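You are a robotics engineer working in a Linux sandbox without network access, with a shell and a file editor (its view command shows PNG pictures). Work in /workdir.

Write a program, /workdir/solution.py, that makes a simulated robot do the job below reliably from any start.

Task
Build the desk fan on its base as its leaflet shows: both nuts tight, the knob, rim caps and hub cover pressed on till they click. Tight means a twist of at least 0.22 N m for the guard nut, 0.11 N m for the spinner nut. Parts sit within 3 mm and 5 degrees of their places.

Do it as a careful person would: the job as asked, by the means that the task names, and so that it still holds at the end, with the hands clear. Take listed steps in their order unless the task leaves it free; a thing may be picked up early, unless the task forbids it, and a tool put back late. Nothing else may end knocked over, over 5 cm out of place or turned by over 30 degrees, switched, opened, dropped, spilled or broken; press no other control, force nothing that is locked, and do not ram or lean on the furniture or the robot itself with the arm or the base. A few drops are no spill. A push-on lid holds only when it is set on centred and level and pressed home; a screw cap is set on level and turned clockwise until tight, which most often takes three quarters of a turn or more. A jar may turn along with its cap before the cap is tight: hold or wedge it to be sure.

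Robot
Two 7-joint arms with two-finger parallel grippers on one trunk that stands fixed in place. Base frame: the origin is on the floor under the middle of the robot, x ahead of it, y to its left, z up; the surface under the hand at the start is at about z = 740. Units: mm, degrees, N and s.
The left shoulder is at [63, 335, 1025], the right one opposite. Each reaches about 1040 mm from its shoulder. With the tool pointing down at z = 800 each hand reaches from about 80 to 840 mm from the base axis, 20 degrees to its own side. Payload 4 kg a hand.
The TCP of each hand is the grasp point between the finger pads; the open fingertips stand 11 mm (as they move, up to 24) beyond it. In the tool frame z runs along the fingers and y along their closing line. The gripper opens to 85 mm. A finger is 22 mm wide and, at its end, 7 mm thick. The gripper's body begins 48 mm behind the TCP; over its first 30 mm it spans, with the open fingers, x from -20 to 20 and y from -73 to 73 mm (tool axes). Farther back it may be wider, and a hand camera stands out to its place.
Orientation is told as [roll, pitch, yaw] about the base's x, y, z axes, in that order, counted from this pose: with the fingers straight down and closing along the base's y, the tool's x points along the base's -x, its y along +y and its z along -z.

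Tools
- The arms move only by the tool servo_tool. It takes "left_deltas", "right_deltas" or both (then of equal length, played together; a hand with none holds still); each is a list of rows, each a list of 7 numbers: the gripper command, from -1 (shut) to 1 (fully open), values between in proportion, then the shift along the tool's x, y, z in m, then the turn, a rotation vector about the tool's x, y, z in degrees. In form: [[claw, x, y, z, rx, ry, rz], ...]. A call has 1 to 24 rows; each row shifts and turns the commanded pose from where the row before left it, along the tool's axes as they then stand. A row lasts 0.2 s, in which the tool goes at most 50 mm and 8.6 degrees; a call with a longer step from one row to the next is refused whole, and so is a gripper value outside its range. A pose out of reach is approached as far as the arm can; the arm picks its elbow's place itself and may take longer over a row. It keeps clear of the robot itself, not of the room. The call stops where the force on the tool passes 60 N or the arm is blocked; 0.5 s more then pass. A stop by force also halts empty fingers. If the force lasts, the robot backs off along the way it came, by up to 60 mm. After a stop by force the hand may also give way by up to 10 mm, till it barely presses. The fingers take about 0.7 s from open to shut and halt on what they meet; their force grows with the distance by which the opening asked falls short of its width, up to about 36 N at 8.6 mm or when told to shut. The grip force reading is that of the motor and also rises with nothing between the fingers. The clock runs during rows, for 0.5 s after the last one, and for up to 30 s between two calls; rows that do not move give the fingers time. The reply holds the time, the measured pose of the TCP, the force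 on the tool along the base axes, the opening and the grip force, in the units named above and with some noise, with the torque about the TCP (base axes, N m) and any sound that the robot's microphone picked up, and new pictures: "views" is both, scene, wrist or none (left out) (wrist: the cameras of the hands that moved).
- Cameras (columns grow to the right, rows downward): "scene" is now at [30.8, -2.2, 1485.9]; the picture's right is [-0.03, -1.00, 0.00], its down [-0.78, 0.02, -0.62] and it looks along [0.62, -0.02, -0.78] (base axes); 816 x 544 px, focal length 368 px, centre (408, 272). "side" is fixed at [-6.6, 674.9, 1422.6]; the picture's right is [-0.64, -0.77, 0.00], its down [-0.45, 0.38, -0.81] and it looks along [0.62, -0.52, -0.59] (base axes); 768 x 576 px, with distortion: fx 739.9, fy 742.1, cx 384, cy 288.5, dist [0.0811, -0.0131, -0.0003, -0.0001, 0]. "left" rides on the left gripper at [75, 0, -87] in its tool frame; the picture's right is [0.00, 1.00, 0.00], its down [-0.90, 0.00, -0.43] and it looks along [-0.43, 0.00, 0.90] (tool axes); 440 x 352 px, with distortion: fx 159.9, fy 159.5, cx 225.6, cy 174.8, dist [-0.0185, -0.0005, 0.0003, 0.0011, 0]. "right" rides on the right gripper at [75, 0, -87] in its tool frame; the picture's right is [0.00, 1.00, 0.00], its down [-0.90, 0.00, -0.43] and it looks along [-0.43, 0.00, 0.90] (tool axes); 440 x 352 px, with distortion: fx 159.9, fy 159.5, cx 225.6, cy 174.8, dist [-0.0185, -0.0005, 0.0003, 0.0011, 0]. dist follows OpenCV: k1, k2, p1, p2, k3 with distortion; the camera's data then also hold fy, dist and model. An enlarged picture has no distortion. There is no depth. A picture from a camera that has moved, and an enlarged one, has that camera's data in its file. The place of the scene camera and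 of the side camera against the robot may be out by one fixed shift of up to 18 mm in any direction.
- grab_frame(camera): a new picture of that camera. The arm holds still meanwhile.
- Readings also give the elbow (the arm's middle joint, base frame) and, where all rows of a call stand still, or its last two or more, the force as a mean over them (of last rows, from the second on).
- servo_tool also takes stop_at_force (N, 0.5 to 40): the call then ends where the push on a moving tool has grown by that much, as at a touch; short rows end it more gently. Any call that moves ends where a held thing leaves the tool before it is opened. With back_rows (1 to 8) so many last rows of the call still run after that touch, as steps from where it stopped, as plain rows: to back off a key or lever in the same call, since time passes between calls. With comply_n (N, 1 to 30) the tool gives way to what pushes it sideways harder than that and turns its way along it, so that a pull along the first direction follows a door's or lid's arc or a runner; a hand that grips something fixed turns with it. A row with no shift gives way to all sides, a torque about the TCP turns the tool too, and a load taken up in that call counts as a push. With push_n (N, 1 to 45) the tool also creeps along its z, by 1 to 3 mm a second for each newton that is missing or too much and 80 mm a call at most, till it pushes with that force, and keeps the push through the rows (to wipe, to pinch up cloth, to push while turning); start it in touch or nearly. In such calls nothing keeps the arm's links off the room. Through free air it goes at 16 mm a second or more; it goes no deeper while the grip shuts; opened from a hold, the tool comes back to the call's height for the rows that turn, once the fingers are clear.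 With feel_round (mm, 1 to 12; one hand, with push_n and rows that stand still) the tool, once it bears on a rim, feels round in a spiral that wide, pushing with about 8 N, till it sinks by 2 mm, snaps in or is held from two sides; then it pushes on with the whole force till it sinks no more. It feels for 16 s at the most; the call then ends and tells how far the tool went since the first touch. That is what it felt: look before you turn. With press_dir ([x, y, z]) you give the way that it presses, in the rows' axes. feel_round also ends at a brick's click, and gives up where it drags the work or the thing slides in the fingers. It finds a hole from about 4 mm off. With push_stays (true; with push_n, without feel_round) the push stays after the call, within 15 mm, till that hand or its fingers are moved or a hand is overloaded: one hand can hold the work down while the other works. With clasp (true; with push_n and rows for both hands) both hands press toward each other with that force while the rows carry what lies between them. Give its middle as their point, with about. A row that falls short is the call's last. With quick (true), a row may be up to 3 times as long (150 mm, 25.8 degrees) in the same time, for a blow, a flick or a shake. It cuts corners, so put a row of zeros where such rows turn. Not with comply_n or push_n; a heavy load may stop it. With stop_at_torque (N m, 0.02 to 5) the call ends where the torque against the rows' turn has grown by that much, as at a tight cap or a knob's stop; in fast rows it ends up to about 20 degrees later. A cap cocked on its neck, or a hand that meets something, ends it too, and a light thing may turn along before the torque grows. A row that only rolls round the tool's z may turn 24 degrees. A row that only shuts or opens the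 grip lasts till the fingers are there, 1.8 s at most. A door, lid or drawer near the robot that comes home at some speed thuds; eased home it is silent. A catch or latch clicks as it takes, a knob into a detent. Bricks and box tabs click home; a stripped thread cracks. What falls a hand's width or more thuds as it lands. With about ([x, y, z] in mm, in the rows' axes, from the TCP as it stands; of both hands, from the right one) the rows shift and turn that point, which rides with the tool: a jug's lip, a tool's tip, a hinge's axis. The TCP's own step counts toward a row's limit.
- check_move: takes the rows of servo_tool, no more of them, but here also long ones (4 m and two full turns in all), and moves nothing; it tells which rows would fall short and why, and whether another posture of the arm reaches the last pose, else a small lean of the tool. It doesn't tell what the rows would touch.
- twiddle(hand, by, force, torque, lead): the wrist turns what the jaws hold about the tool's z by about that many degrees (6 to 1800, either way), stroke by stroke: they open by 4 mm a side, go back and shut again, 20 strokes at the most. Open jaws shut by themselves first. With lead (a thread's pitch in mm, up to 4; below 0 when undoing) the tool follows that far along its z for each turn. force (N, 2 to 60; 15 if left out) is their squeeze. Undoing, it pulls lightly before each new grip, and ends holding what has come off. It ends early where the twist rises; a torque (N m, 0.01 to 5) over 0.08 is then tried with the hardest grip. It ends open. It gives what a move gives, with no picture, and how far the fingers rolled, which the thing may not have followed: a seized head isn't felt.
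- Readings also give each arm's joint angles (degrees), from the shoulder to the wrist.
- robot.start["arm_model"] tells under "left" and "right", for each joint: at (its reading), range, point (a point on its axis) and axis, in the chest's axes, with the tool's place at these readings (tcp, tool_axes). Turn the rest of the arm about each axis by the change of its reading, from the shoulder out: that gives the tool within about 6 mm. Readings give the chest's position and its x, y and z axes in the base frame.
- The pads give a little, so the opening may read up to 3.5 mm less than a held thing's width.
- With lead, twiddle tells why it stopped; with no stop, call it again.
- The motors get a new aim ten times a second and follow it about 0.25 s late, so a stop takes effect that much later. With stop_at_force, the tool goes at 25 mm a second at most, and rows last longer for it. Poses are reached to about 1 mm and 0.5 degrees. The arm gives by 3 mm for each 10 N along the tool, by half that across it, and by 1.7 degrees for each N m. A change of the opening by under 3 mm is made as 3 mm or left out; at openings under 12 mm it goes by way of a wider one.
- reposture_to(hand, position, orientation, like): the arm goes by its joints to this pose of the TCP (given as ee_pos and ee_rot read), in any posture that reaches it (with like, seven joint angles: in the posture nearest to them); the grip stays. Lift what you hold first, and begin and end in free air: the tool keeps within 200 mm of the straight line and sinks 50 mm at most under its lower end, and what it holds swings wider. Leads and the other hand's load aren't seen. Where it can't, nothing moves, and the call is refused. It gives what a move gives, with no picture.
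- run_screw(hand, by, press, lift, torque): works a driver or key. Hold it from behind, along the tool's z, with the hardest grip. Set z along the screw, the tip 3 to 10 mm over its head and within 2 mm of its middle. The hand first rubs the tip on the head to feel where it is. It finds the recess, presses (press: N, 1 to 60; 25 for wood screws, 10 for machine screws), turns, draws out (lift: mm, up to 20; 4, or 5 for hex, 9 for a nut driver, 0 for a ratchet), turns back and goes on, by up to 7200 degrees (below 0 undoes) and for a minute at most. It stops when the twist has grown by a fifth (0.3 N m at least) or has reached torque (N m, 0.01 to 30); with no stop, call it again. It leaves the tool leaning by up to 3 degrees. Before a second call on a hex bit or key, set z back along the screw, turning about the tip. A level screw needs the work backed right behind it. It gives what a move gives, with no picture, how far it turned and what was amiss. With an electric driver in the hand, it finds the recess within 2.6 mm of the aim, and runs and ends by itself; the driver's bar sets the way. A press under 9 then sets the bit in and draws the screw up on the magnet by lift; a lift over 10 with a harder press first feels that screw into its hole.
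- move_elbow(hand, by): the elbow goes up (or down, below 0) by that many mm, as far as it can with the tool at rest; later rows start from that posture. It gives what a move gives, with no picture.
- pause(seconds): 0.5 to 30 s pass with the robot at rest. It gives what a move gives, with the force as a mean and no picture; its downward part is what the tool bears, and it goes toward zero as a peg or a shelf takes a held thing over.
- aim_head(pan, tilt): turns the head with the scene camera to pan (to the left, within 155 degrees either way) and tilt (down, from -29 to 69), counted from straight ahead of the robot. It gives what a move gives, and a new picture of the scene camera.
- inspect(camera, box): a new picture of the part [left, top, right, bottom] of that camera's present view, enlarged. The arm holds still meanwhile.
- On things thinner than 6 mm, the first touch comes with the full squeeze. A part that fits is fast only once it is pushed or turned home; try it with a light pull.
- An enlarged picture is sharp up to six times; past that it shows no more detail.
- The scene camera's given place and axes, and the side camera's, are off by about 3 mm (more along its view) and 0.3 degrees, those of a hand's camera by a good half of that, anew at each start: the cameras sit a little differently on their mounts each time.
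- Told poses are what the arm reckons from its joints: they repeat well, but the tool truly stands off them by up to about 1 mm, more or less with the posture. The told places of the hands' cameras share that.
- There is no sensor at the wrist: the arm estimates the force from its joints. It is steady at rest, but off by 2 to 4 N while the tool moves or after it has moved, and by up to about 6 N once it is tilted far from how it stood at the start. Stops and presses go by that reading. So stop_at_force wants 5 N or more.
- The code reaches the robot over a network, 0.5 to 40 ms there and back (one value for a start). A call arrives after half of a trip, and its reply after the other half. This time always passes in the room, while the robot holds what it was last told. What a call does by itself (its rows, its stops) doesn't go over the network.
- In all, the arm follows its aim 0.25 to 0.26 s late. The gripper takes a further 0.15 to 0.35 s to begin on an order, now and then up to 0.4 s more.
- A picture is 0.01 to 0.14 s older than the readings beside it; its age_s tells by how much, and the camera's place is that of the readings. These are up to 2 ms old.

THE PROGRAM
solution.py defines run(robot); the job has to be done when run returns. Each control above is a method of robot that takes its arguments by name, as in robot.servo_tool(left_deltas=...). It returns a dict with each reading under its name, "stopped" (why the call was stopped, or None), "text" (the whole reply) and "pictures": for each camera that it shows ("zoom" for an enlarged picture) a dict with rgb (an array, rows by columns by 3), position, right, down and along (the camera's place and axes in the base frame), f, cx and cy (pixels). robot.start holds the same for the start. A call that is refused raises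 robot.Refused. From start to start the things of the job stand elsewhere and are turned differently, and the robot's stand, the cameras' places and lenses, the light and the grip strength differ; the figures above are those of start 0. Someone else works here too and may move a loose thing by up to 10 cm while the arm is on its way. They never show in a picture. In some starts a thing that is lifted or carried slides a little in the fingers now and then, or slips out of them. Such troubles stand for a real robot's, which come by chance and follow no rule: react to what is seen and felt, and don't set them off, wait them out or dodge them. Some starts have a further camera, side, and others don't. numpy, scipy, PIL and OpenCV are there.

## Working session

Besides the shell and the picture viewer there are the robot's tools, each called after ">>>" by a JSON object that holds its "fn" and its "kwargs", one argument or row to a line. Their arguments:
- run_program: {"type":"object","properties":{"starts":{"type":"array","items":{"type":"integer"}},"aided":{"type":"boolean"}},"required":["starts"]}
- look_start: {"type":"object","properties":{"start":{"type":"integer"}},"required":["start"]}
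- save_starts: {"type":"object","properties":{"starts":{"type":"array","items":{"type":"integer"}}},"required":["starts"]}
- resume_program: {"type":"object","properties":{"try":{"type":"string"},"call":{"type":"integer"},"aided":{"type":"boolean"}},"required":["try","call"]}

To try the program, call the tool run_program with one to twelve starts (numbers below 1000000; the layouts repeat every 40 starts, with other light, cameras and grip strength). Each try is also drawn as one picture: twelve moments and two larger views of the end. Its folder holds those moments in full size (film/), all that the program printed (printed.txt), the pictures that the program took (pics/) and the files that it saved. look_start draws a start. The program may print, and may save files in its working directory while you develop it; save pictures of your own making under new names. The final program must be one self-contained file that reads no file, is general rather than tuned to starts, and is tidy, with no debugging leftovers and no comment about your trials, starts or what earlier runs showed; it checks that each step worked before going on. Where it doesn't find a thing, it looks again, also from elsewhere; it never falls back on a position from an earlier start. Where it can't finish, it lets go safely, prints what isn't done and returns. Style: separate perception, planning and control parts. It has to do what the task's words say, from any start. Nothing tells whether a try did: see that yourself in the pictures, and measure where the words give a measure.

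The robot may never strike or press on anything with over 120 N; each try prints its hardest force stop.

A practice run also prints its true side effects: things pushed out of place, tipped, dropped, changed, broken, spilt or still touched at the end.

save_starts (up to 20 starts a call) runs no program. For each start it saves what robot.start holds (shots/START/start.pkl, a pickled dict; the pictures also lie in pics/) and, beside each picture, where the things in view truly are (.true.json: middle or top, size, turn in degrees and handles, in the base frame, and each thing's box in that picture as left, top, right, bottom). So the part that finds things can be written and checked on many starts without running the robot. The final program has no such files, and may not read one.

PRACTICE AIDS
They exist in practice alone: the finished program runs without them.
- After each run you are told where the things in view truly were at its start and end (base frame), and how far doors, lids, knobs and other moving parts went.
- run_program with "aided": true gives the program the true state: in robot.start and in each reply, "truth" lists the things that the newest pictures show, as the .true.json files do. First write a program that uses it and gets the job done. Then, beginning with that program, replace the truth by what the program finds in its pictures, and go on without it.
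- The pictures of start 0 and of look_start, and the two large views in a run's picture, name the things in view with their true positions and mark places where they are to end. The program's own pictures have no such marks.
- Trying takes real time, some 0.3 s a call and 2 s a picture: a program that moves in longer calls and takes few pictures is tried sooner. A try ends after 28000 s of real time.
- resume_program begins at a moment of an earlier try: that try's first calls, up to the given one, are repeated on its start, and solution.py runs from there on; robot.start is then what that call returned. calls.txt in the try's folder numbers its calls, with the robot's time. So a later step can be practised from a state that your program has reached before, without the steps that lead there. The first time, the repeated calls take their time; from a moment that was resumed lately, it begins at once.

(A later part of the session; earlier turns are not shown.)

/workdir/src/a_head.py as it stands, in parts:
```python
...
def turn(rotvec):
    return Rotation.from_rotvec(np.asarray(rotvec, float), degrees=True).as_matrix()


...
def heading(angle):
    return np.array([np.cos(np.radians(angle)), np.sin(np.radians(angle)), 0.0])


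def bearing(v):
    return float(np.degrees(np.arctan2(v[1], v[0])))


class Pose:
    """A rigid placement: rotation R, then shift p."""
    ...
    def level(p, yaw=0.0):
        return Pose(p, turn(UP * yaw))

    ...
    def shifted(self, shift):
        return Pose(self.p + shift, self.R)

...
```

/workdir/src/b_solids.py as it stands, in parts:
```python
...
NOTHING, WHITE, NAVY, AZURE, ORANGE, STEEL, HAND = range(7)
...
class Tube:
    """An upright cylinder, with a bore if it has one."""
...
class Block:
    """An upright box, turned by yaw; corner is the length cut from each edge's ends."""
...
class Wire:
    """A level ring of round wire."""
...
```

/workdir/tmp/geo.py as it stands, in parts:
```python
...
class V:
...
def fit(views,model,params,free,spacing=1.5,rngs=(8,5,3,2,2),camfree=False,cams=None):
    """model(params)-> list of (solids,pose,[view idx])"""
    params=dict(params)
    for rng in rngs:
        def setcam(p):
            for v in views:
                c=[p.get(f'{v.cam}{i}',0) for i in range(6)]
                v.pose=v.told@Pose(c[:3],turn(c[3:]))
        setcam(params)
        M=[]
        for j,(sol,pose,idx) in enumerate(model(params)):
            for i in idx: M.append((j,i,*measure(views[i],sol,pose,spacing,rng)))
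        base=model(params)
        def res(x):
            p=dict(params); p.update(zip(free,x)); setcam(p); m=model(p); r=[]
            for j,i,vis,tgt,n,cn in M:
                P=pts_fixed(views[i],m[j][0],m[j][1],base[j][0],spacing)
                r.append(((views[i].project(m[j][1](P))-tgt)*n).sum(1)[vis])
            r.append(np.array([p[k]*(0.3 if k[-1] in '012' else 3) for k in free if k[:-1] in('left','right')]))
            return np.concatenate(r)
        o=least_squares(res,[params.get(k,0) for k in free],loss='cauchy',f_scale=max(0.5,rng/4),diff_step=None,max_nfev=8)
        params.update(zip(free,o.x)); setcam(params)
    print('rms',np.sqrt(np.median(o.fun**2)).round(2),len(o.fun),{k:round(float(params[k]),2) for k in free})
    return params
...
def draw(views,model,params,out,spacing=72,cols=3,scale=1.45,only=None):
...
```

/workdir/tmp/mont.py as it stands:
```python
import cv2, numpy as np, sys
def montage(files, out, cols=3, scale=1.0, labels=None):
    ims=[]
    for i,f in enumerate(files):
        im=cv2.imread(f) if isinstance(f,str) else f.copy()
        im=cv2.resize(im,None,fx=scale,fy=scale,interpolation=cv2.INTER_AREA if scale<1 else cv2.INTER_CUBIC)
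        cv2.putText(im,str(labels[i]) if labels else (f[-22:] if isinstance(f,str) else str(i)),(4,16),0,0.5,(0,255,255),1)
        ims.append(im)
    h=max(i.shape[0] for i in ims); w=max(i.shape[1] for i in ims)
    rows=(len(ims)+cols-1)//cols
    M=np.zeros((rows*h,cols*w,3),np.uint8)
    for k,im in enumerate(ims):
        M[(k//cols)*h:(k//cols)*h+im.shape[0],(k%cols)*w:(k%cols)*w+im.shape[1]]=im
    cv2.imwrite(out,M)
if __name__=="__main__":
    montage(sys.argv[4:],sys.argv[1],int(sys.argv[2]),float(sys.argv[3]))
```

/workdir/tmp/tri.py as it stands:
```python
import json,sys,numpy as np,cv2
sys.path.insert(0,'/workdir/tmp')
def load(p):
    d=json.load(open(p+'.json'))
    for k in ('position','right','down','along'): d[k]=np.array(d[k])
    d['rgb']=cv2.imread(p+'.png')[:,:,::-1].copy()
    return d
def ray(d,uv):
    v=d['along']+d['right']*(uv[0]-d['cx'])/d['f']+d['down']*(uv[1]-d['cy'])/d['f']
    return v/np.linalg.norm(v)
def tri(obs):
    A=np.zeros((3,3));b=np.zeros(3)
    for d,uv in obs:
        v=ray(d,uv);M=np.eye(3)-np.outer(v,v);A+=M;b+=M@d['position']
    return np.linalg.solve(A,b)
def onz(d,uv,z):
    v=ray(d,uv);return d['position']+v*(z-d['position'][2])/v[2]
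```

View /workdir/tmp/m.png

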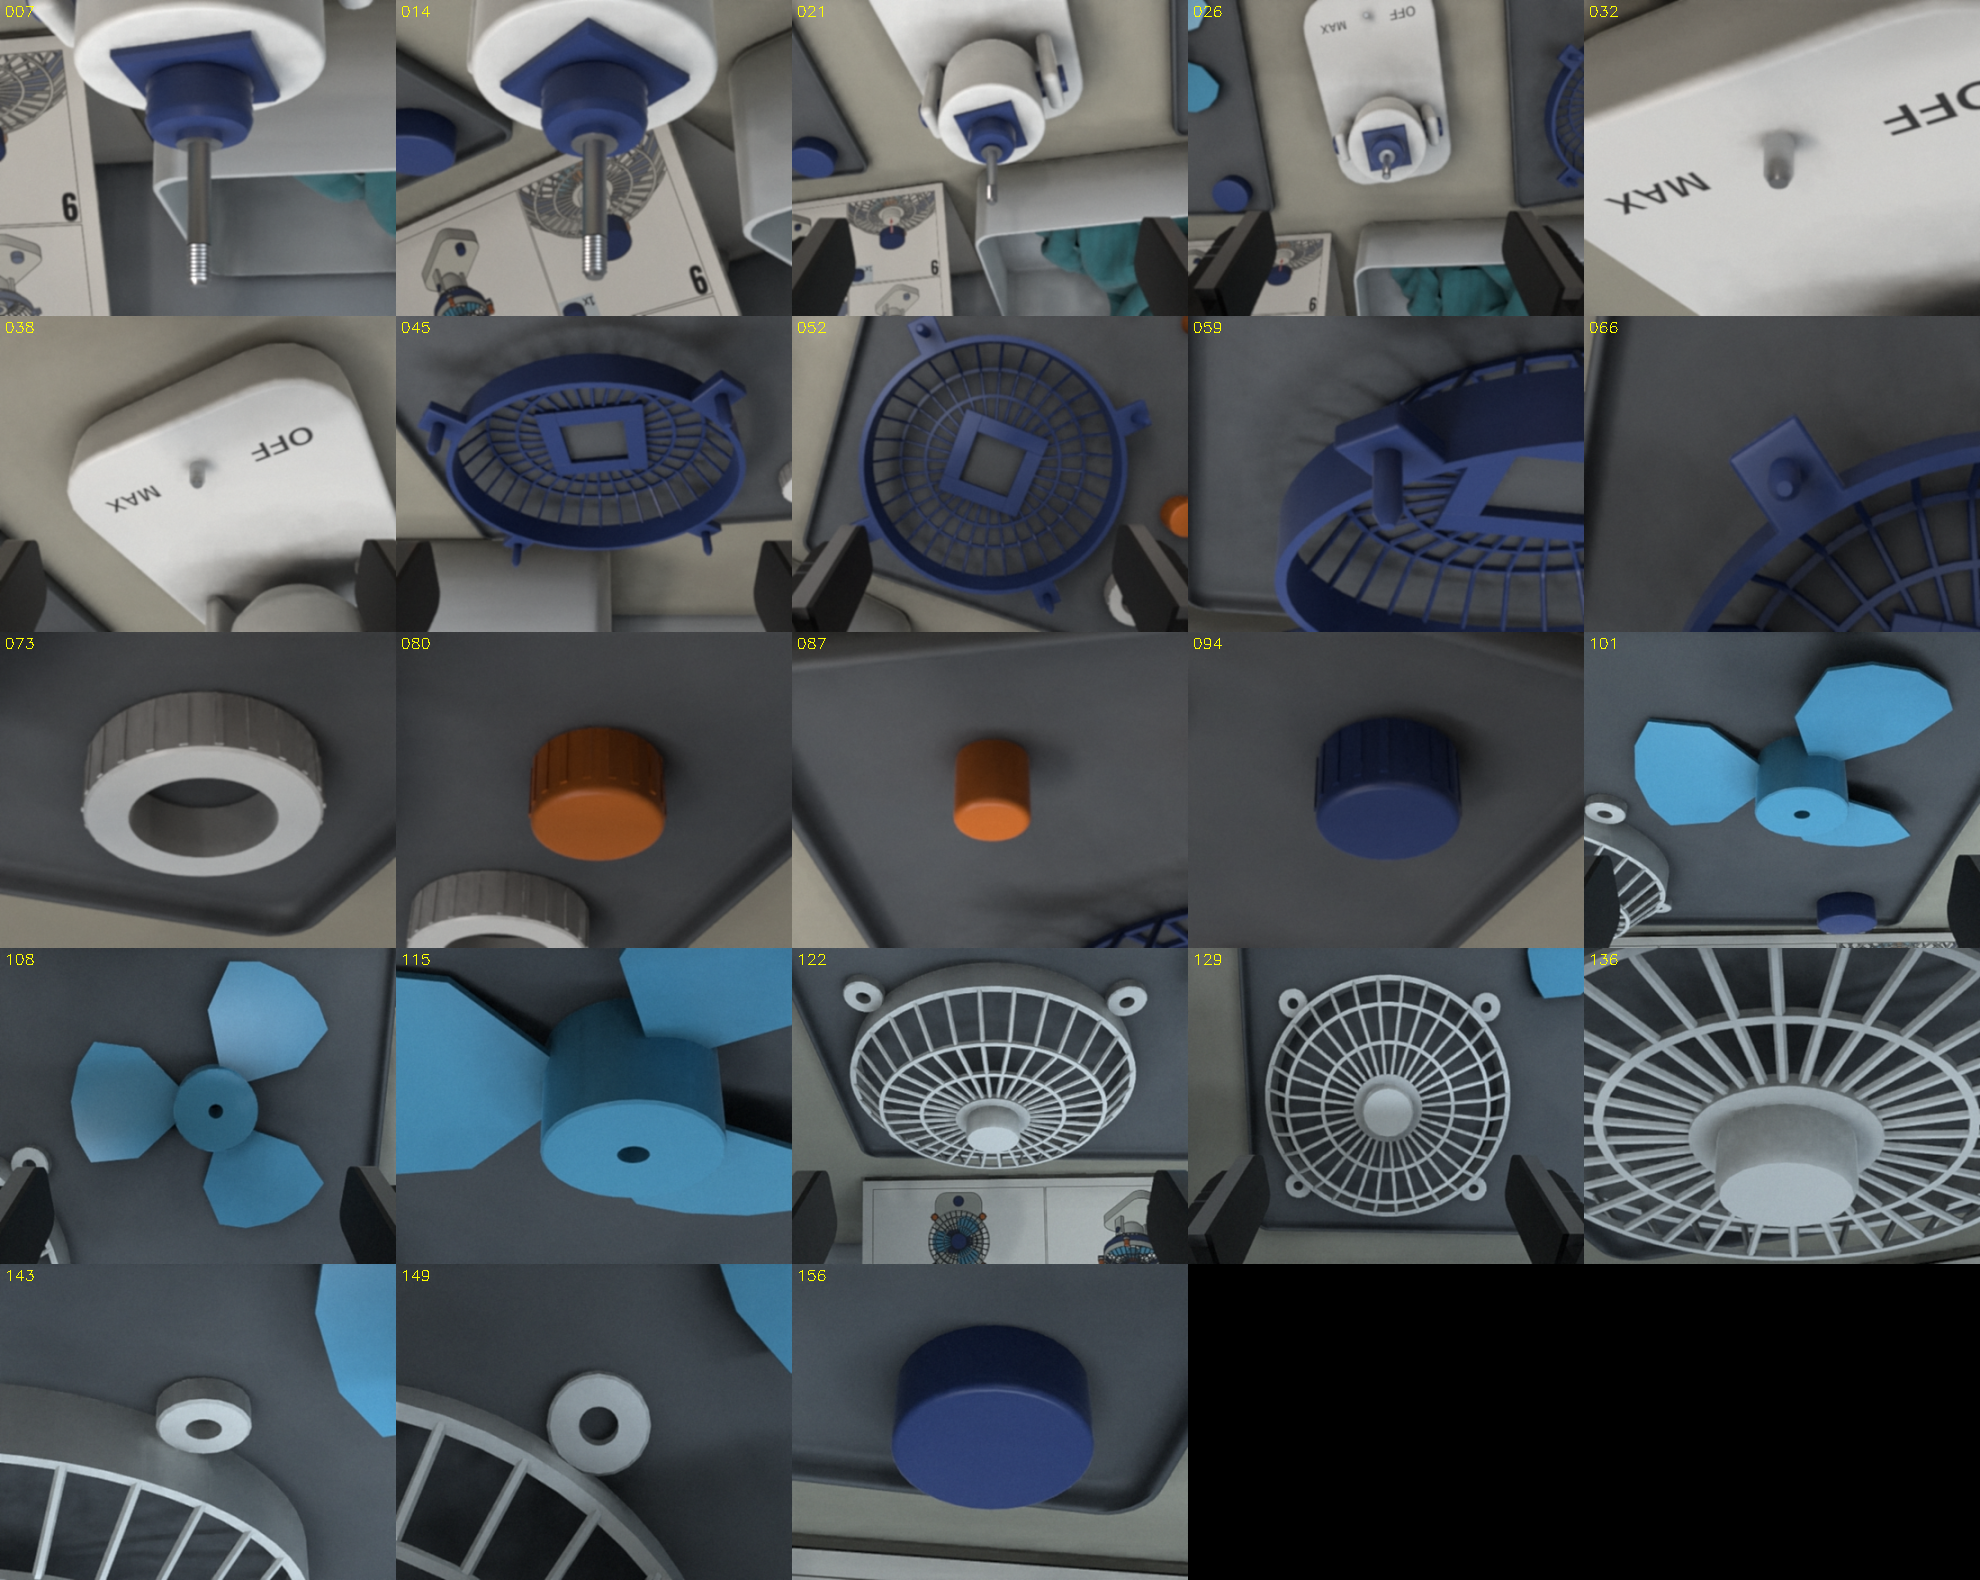

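```bash
cd /workdir; python3 - <<'E'
s=open('tmp/geo.py').read()
s=s.replace("""            for v in views:
                c=[p.get(f'{v.cam}{i}',0) for i in range(6)]
                v.pose=v.told@Pose(c[:3],turn(c[3:]))""","""            for j,v in enumerate(views):
                c=[p.get(f'{v.cam}{i}',0) for i in range(6)]
                v.pose=(v.told@Pose(c[:3],turn(c[3:]))).shifted([p.get(f'_{j}_{k}',0) for k in range(3)])""")
s=s.replace("r.append(np.array([p[k]*(0.3 if k[-1] in '012' else 3) for k in free if k[:-1] in('left','right')]))","r.append(np.repeat([p[k]*(0.12 if k[-1] in '012' else 1.5) for k in free if k[:-1] in('left','right')]+[p[k]*0.6 for k in free if k[0]=='_'],150))")
s=s.replace("for k in free})","for k in free if k[0]!='_'},'view offs',np.round([np.linalg.norm([params.get(f'_{j}_{k}',0) for k in range(3)]) for j in range(len(views))],1))")
s=s.replace("v.pose=v.told@Pose(c[:3],turn(c[3:]))\n        im=","v.pose=(v.told@Pose(c[:3],turn(c[3:]))).shifted([params.get(f'_{i}_{k}',0) for k in range(3)])\n        im=")
s+='''
P4='runs/004_start0/pics/%03d_zoom'; P5='runs/005_start0/pics/%03d_zoom'
def vo(views): return [f'_{j}_{k}' for j in range(len(views)) for k in range(3)]
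def cm(h): return [f'{h}{i}' for i in range(6)]
'''
open('tmp/geo.py','w').write(s)
E
cat > tmp/g1.py <<'E'
exec(open('/workdir/tmp/geo.py').read())
views=[V(P4%i) for i in (6,10,15,20,24)]+[V(P5%i) for i in (7,14,21,26,32,38)]
def model(p):
    base=[Tube(WHITE,p['mr'],45,p['mz'],rounding=p['mb']),Block(NAVY,(p['sq'],p['sq']),p['mz'],p['sz'],rounding=0.3),Tube(NAVY,p['nr'],p['sz'],p['nz'],rounding=1.5),Tube(STEEL,p['cr'],p['nz']-1,p['cz']),Tube(STEEL,p['sr'],p['cz'],p['tz'],rounding=1),
      Block(WHITE,(p['px'],p['py']),0,p['pz'],at=(p['pc'],0),rounding=1.5,corner=28),Tube(STEEL,3,p['pz']-2,p['kz'],at=(p['kx'],0),rounding=2)]
    return [(base,Pose.level([p['x'],p['y'],740],p['yaw']),range(len(views)))]
p=dict(x=629.6,y=63.7,yaw=188,mr=32,mz=97,mb=2,sq=18,sz=100,nr=13.5,nz=117,cr=6,cz=120,sr=3,tz=157,px=97,py=62,pz=26,pc=31,kx=104,kz=38)
p=fit(views,model,p,['x','y','yaw','left0','left1','left2'],72,(10,8))
p=fit(views,model,p,['x','y','yaw','mr','mz','sq','sz','nr','nz','cr','cz','sr','px','py','pz','pc','kx','kz']+cm('left')+vo(views),72,(6,4,3,2))
pickle=__import__('pickle'); pickle.dump(p,open('tmp/p1.pkl','wb'))
draw(views,model,p,'tmp/m.png',only=[2,4,5,7,8,9])
E
time python3 tmp/g1.py
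```

```text
rms 1.59 4791 {'x': 629.5, 'y': 63.46, 'yaw': 188.51, 'left0': -0.65, 'left1': -1.06, 'left2': 2.91} view offs [0. 0. 0. 0. 0. 0. 0. 0. 0. 0. 0.]
rms 0.05 9305 {'x': 629.47, 'y': 63.48, 'yaw': 188.25, 'mr': 32.87, 'mz': 100.56, 'sq': 18.27, 'sz': 102.29, 'nr': 13.72, 'nz': 117.96, 'cr': 6.08, 'cz': 121.36, 'sr': 3.0, 'px': 360.29, 'py': 61.6, 'pz': 28.77, 'pc': 295.06, 'kx': 105.77, 'kz': 40.26, 'left0': -0.49, 'left1': -0.11, 'left2': 0.04, 'left3': 0.03, 'left4': -0.06, 'left5': 0.04} view offs [0.3 0.1 0.1 0.1 0.  0.3 0.2 0.2 0.1 0.  0.1]
real	0m46.849s
user	0m51.291s
sys	0m0.253s
```

View /workdir/tmp/m.png

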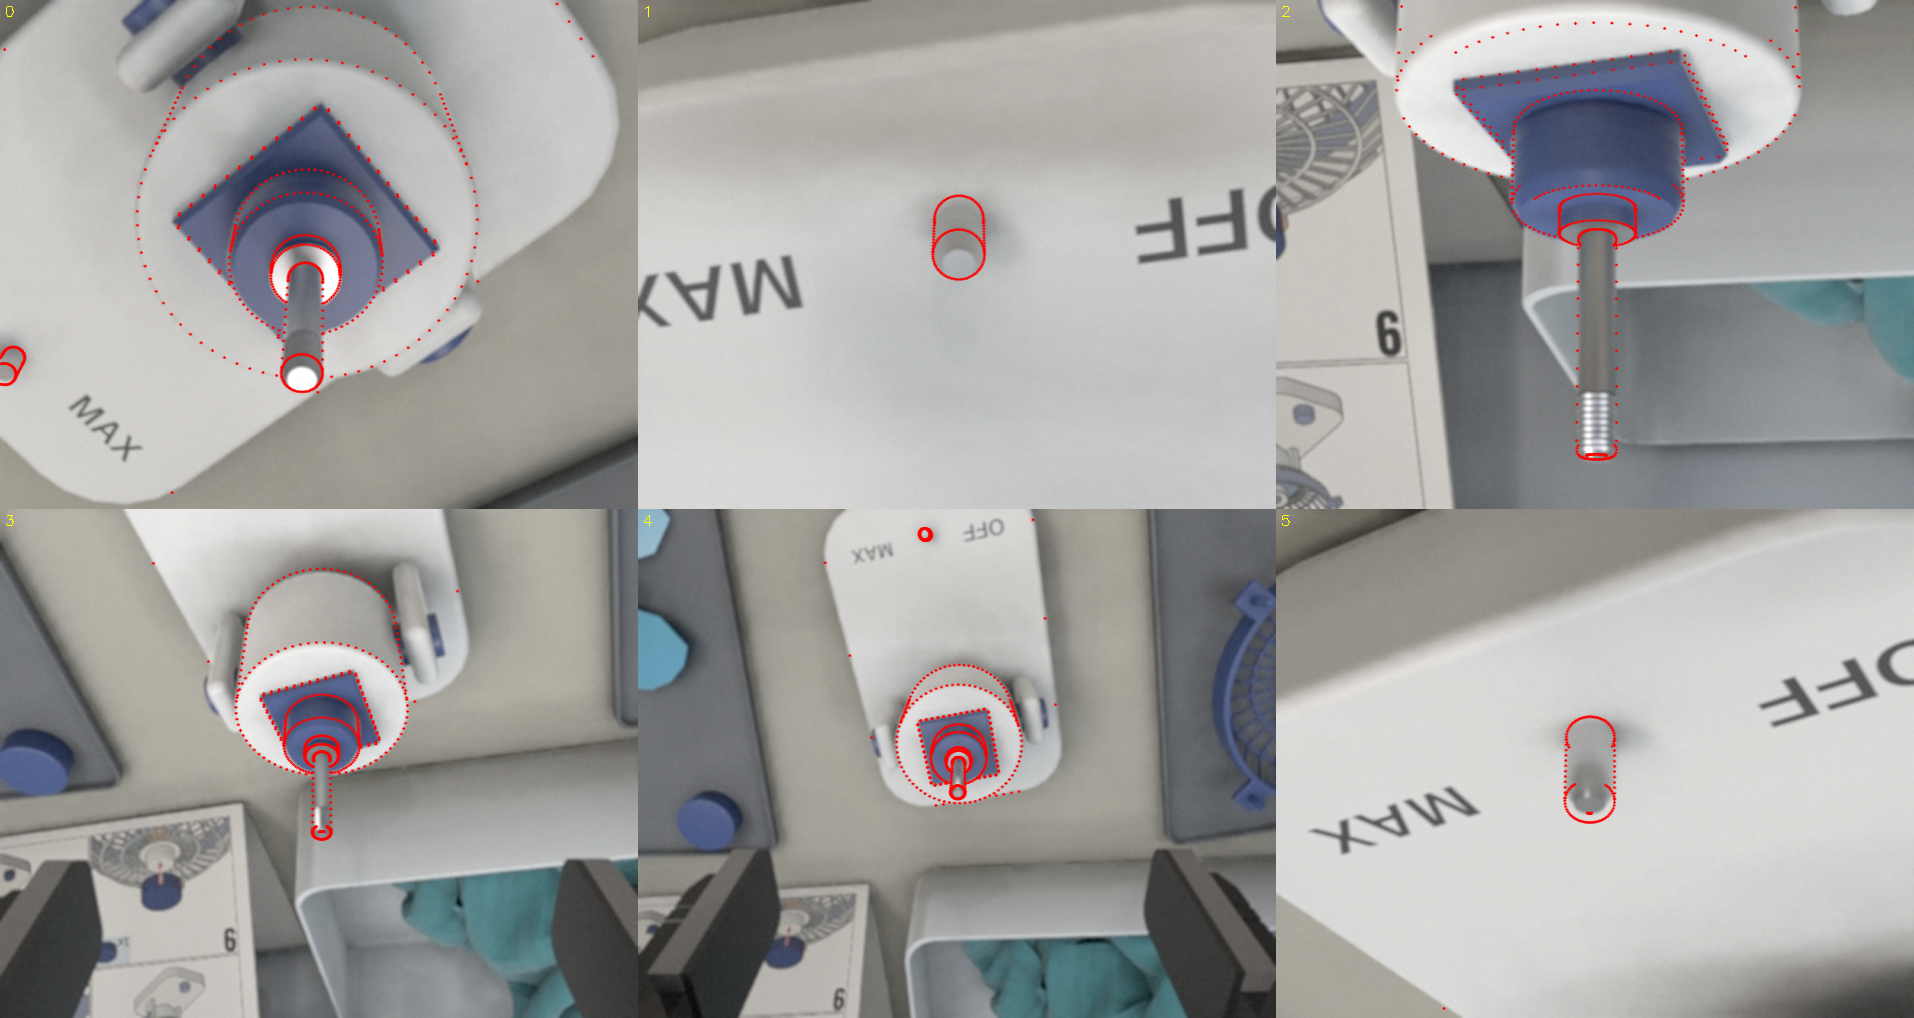

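```bash
cd /workdir; cat > tmp/g2.py <<'E'
exec(open('/workdir/tmp/geo.py').read())
views=[V(P4%i) for i in (30,35,40)]+[V(P5%i) for i in (45,52,59,66)]
def model(p):
    s=[Tube(NAVY,p['ro'],p['r0'],p['r1'],bore=p['ri'])]
    w=(p['fo']-p['fi'])/2; m=(p['fo']+p['fi'])/2
    for k in range(4):
        s.append(Block(NAVY,(w,p['fo']),0,p['fh'],at=heading(90*k)*m,yaw=90*k,corner=0))
        a=45+90*k
        s.append(Block(NAVY,((p['to']-p['ro']+1)/2,p['tw']),p['t0'],p['r1'],at=heading(a)*(p['to']+p['ro']-1)/2,yaw=a,rounding=.5))
        s.append(Tube(NAVY,p['pr'],p['r1']-2,p['pz'],at=heading(a)*p['pR'],rounding=2))
    s+=[Wire(NAVY,p['w1'],p['z1'],0.9),Wire(NAVY,p['w2'],p['z2'],0.9)]
    return [(s,Pose.level([p['x'],p['y'],744],p['yaw']),range(len(views)))]
p=dict(x=623,y=307,yaw=-82,ro=81,ri=77,r0=22,r1=36,fo=29,fi=18.5,fh=4,to=100,tw=8,t0=30,pr=3,pz=52,pR=90,w1=45,z1=3,w2=63,z2=6)
import sys
if len(sys.argv)>1:
  p=fit(views,model,p,['x','y','yaw','ro','ri','r1','r0','fo','fi','pR','to','tw','w1','w2'],96,(10,8,6))
  p=fit(views,model,p,[k for k in p if k[0]!='_']+vo(views),96,(4,3,2))
draw(views,model,p,'tmp/m.png',96,only=[0,2,3,4,5,6])
E
time python3 tmp/g2.py
```

```text
real	0m0.931s
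user	0m0.952s
sys	0m0.122s
```

View /workdir/tmp/m.png

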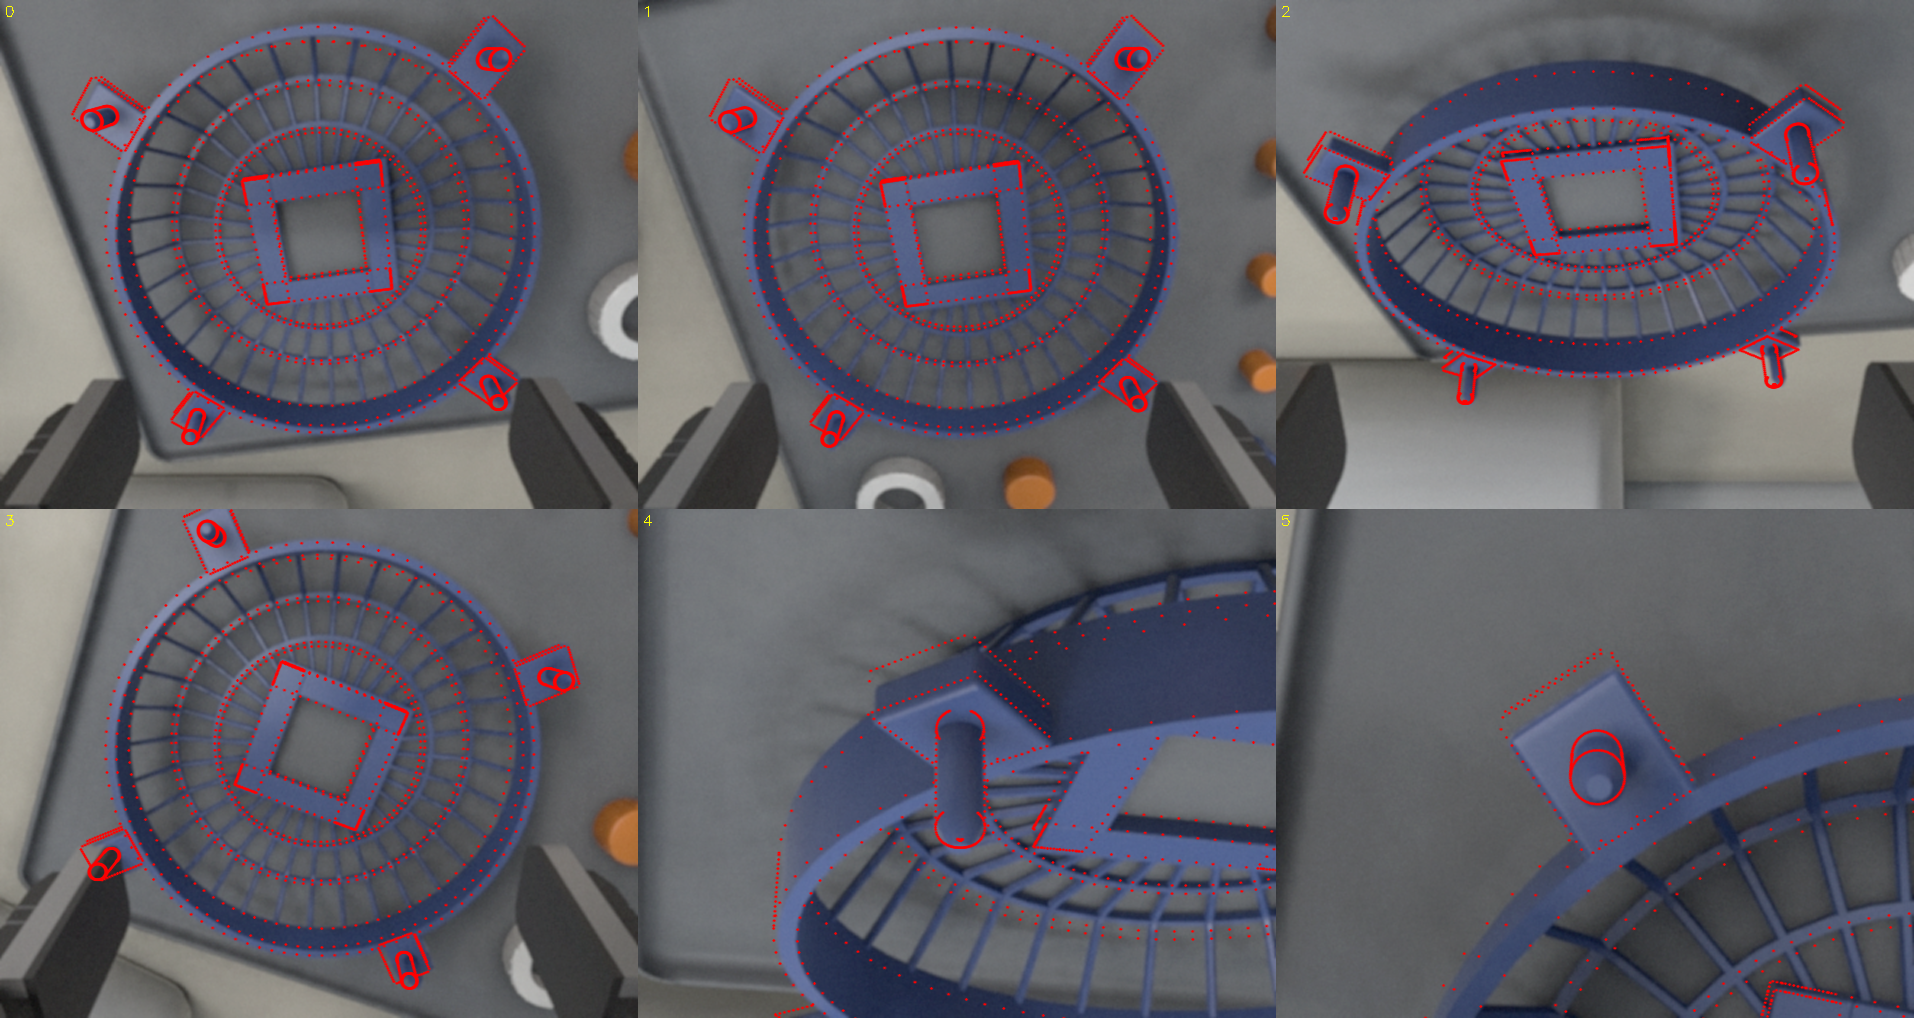

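```bash
cd /workdir; export OMP_NUM_THREADS=1 OPENBLAS_NUM_THREADS=1; sed -i 's/ro=81,ri=77,r0=22,r1=36,fo=29,fi=18.5,fh=4,to=100,tw=8,t0=30,pr=3,pz=52,pR=90,w1=45,z1=3,w2=63,z2=6/ro=80,ri=76.5,r0=18,r1=36,fo=29,fi=18.5,fh=4,to=98,tw=8,t0=30,pr=3,pz=52,pR=90,w1=45,z1=2,w2=64,z2=2/; s/(10,8,6)/(5,4)/; s#tmp/m.png#tmp/m2.png#' tmp/g2.py; python3 tmp/g2.py 1 &
cat > tmp/g3.py <<'E'
exec(open('/workdir/tmp/geo.py').read())
views=[V(P4%i,'right') for i in (102,106,111)]+[V(P5%i,'right') for i in (122,129,136,143,149)]
def model(p):
    s=[Tube(WHITE,p['ro'],0,p['r1'],bore=p['ri'])]
    for k in range(4):
        s.append(Tube(WHITE,p['er'],0,p['eh'],bore=p['eb'],at=heading(45+90*k)*p['pR'],rounding=0.5))
    s+=[Wire(WHITE,p['w1'],p['z1'],1),Wire(WHITE,p['w2'],p['z2'],1),Tube(WHITE,p['hr'],p['h0']-2,p['h0']),Tube(WHITE,p['sr'],p['h0'],p['sz'],rounding=.5)]
    return [(s,Pose.level([p['x'],p['y'],744],p['yaw']),range(len(views)))]
p=dict(x=640,y=-323,yaw=-91,ro=80,ri=77,r1=16,er=9,eh=6,eb=3.5,pR=90,w1=40,z1=33,w2=62,z2=33,hr=21,h0=34,sr=14,sz=47)
p=fit(views,model,p,['x','y','yaw','right0','right1','right2','ro','ri','r1','w1','w2','z1','z2','pR'],96,(8,6,5))
p=fit(views,model,p,[k for k in p if k[0]!='_']+vo(views),96,(4,3,2))
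draw(views,model,p,'tmp/m.png',96,only=[0,3,4,5,6,7])
E
python3 tmp/g3.py; wait
```

```text
rms 0.52 10127 {'x': 639.99, 'y': -321.5, 'yaw': -91.2, 'right0': 0.48, 'right1': 0.48, 'right2': -0.1, 'ro': 80.88, 'ri': 77.72, 'r1': 15.65, 'w1': 39.82, 'w2': 61.83, 'z1': 33.22, 'z2': 32.94, 'pR': 89.96} view offs [0. 0. 0. 0. 0. 0. 0. 0.]
rms 0.18 13076 {'x': 640.07, 'y': -321.53, 'yaw': -91.19, 'ro': 80.8, 'ri': 77.63, 'r1': 15.85, 'er': 9.36, 'eh': 5.85, 'eb': 3.49, 'pR': 89.77, 'w1': 39.76, 'z1': 33.3, 'w2': 61.71, 'z2': 32.8, 'hr': 20.98, 'h0': 33.87, 'sr': 14.19, 'sz': 46.63, 'right0': 0.41, 'right1': 0.52, 'right2': 0.07} view offs [0.2 0.1 0.4 0.4 0.2 0.2 0.3 0.3]
rms 0.96 9482 {'x': 622.71, 'y': 308.29, 'yaw': -81.21, 'ro': 78.75, 'ri': 78.53, 'r1': 36.73, 'r0': 18.3, 'fo': 29.98, 'fi': 18.83, 'pR': 90.54, 'to': 98.23, 'tw': 7.51, 'w1': 47.05, 'w2': 63.95} view offs [0. 0. 0. 0. 0. 0. 0.]
rms 0.26 12126 {'x': 622.93, 'y': 308.34, 'yaw': -81.29, 'ro': 78.57, 'ri': 78.54, 'r0': 18.44, 'r1': 36.27, 'fo': 30.1, 'fi': 18.69, 'fh': 4.17, 'to': 98.59, 'tw': 7.79, 't0': 30.44, 'pr': 2.81, 'pz': 51.35, 'pR': 90.78, 'w1': 47.38, 'z1': 2.31, 'w2': 64.42, 'z2': 0.45} view offs [0.3 0.7 1.  0.7 0.7 0.1 0.6]
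```

View /workdir/tmp/m.png

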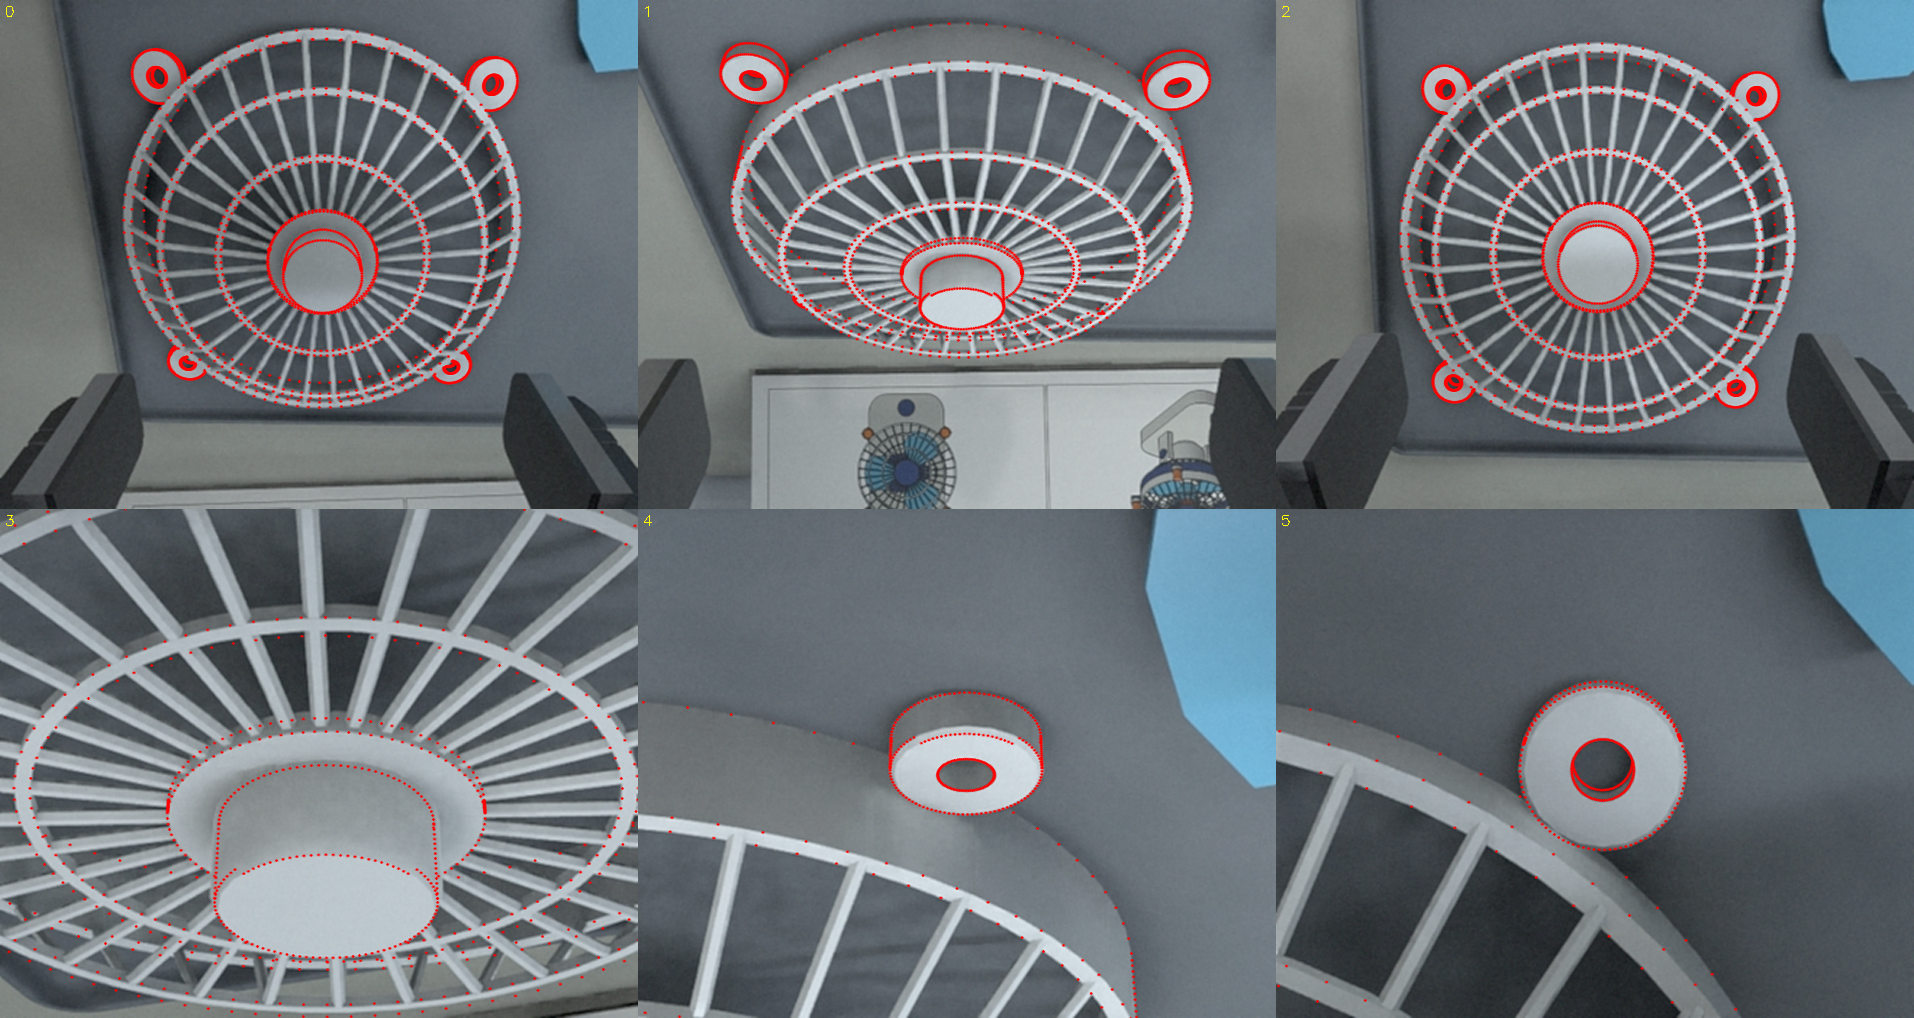

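```bash
cd /workdir; export OMP_NUM_THREADS=1 OPENBLAS_NUM_THREADS=1; sed -i 's/x=623,y=307,yaw=-82,ro=80,ri=76.5,r0=18,r1=36,fo=29,fi=18.5,fh=4,to=98,tw=8,t0=30,pr=3,pz=52,pR=90,w1=45,z1=2,w2=64,z2=2/x=622.8,y=308.3,yaw=-81.6,ro=81,ri=77.5,r0=18,r1=36,fo=30,fi=18.6,fh=4,to=98,tw=7.7,t0=30,pr=3,pz=52,pR=90,w1=47,z1=2,w2=64,z2=2,left0=-0.5,left1=0,left2=0/; s/\[.x.,.y.,.yaw.,.ro.,.*\],96,(5,4)/["x","y","yaw"]+vo(views),96,(3,2)/; s/(4,3,2)/(2,2,1.5)/' tmp/g2.py; python3 tmp/g2.py 1 &
cat > tmp/g4.py <<'E'
exec(open('/workdir/tmp/geo.py').read())
ims=[]
for name,vs,p in [
 ('gn',[V(P4%i) for i in (45,49,54)]+[V(P5%73)],dict(x=656,y=454.4,r=22.6,h=13,b=14,e=0.5)),
 ('sn',[V(P4%i) for i in (59,63)]+[V(P5%80)],dict(x=586.3,y=444,r=12.6,h=15,b=0,e=1.5)),
 ('cap',[V(P4%i) for i in (68,72)]+[V(P5%87)],dict(x=502,y=224,r=7.5,h=15,b=0,e=1.5)),
 ('knob',[V(P4%i) for i in (77,81)]+[V(P5%94)],dict(x=474,y=430,r=13.6,h=16,b=0,e=1.5)),
 ('hub',[V(P4%i,'right') for i in (116,120)]+[V(P5%156,'right')],dict(x=711,y=-126,r=21,h=17,b=0,e=1.5)),
 ('prop',[V(P4%i,'right') for i in (87,92,97)]+[V(P5%i,'right') for i in (101,108,115)],dict(x=544,y=-164,r=19,h=26,b=3.2,e=0.5))]:
    p.update(left0=-.5,right0=.4,right1=.5)
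    model=lambda p:[([Tube(NAVY,p['r'],0,p['h'],bore=p['b'],rounding=p['e'])],Pose([p['x'],p['y'],744]),range(len(vs)))]
    if name=='prop':
        from tri import onz
        d=load(P5%108); c=onz(d,(215/.9,(1111-948)/.9),770); print(c); p['x'],p['y']=c[:2]
    p=fit(vs,model,p,['x','y']+vo(vs),96,(12,8,5))
    print(name); p=fit(vs,model,p,['x','y','r','h']+(['b'] if p['b'] else [])+vo(vs),96,(4,3,2))
    draw(vs,model,p,f'tmp/o_{name}.png',96,only=[len(vs)-1],cols=1); ims.append(f'tmp/o_{name}.png')
montage(ims,'tmp/m.png',3,1)
# blade outline
from tri import tri
a,b,c,d,e=[load(x) for x in (P5%101,P5%108,P4%87,P4%92,P4%97)]
m=lambda x,y,x0,y0,s:((x-x0)/s,(y-y0)/s)
for pa,pb in [((1648,721),(94,1042)),((1706,723),(140,1047)),((1673,825),(91,1162)),((1724,821),(138,1158)),((1634,750),(72,1092)),((1952,708),(327,1029)),((1796,717),(208,1011)),((1809,756),(219,1066)),((1860,664),(259,962))]:
    q=tri([(a,m(*pa,1584,632,.9)),(b,m(*pb,0,948,.9))])-[p['x'],p['y'],744]; print(np.hypot(*q[:2]).round(1),round(bearing(q),1),q[2].round(1))
E
python3 tmp/g4.py | grep -v "^rms.*'y': [-0-9.]*} view"; wait
```

```text
gn
rms 0.14 2834 {'x': 657.1, 'y': 454.43, 'r': 23.34, 'h': 13.1, 'b': 14.56} view offs [0.3 0.2 0.6 0.5]
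sn
rms 0.12 1649 {'x': 587.98, 'y': 443.66, 'r': 12.92, 'h': 15.22} view offs [0.3 0.3 0.5]
cap
rms 0.1 1774 {'x': 502.31, 'y': 223.67, 'r': 7.52, 'h': 15.87} view offs [0.3 0.2 0.7]
knob
rms 0.02 1651 {'x': 475.2, 'y': 429.98, 'r': 13.79, 'h': 15.87} view offs [0.1 0.1 0.1]
hub
rms 0.06 1741 {'x': 710.94, 'y': -126.33, 'r': 20.76, 'h': 17.72} view offs [0.2 0.2 0.3]
[ 545.01511842 -163.19550164  770.        ]
prop
rms 0.04 4036 {'x': 545.57, 'y': -162.48, 'r': 18.83, 'h': 25.83, 'b': 3.22} view offs [0.1 0.1 0.1 0.1 0.1 0.2]
66.5 -117.1 1.9
46.5 -126.8 0.7
65.6 -65.6 14.2
44.5 -55.2 13.1
73.1 -93.4 -4.9
65.7 123.8 1.6
44.8 -175.4 13.4
19.4 174.4 10.2
68.5 165.2 11.7
rms 0.36 11164 {'x': 622.5, 'y': 307.78, 'yaw': -81.31} view offs [2.5 1.9 2.5 0.6 2.5 0.4 0.4]
rms 0.22 11679 {'x': 623.0, 'y': 307.6, 'yaw': -81.29, 'ro': 81.4, 'ri': 78.18, 'r0': 18.24, 'r1': 36.11, 'fo': 29.99, 'fi': 18.57, 'fh': 4.04, 'to': 98.14, 'tw': 7.79, 't0': 30.22, 'pr': 2.8, 'pz': 51.06, 'pR': 90.38, 'w1': 47.2, 'z1': 2.28, 'w2': 64.25, 'z2': 2.67, 'left0': -0.83, 'left1': -0.15, 'left2': 1.2} view offs [0.2 0.2 0.4 0.7 0.4 0.2 0.2]
```

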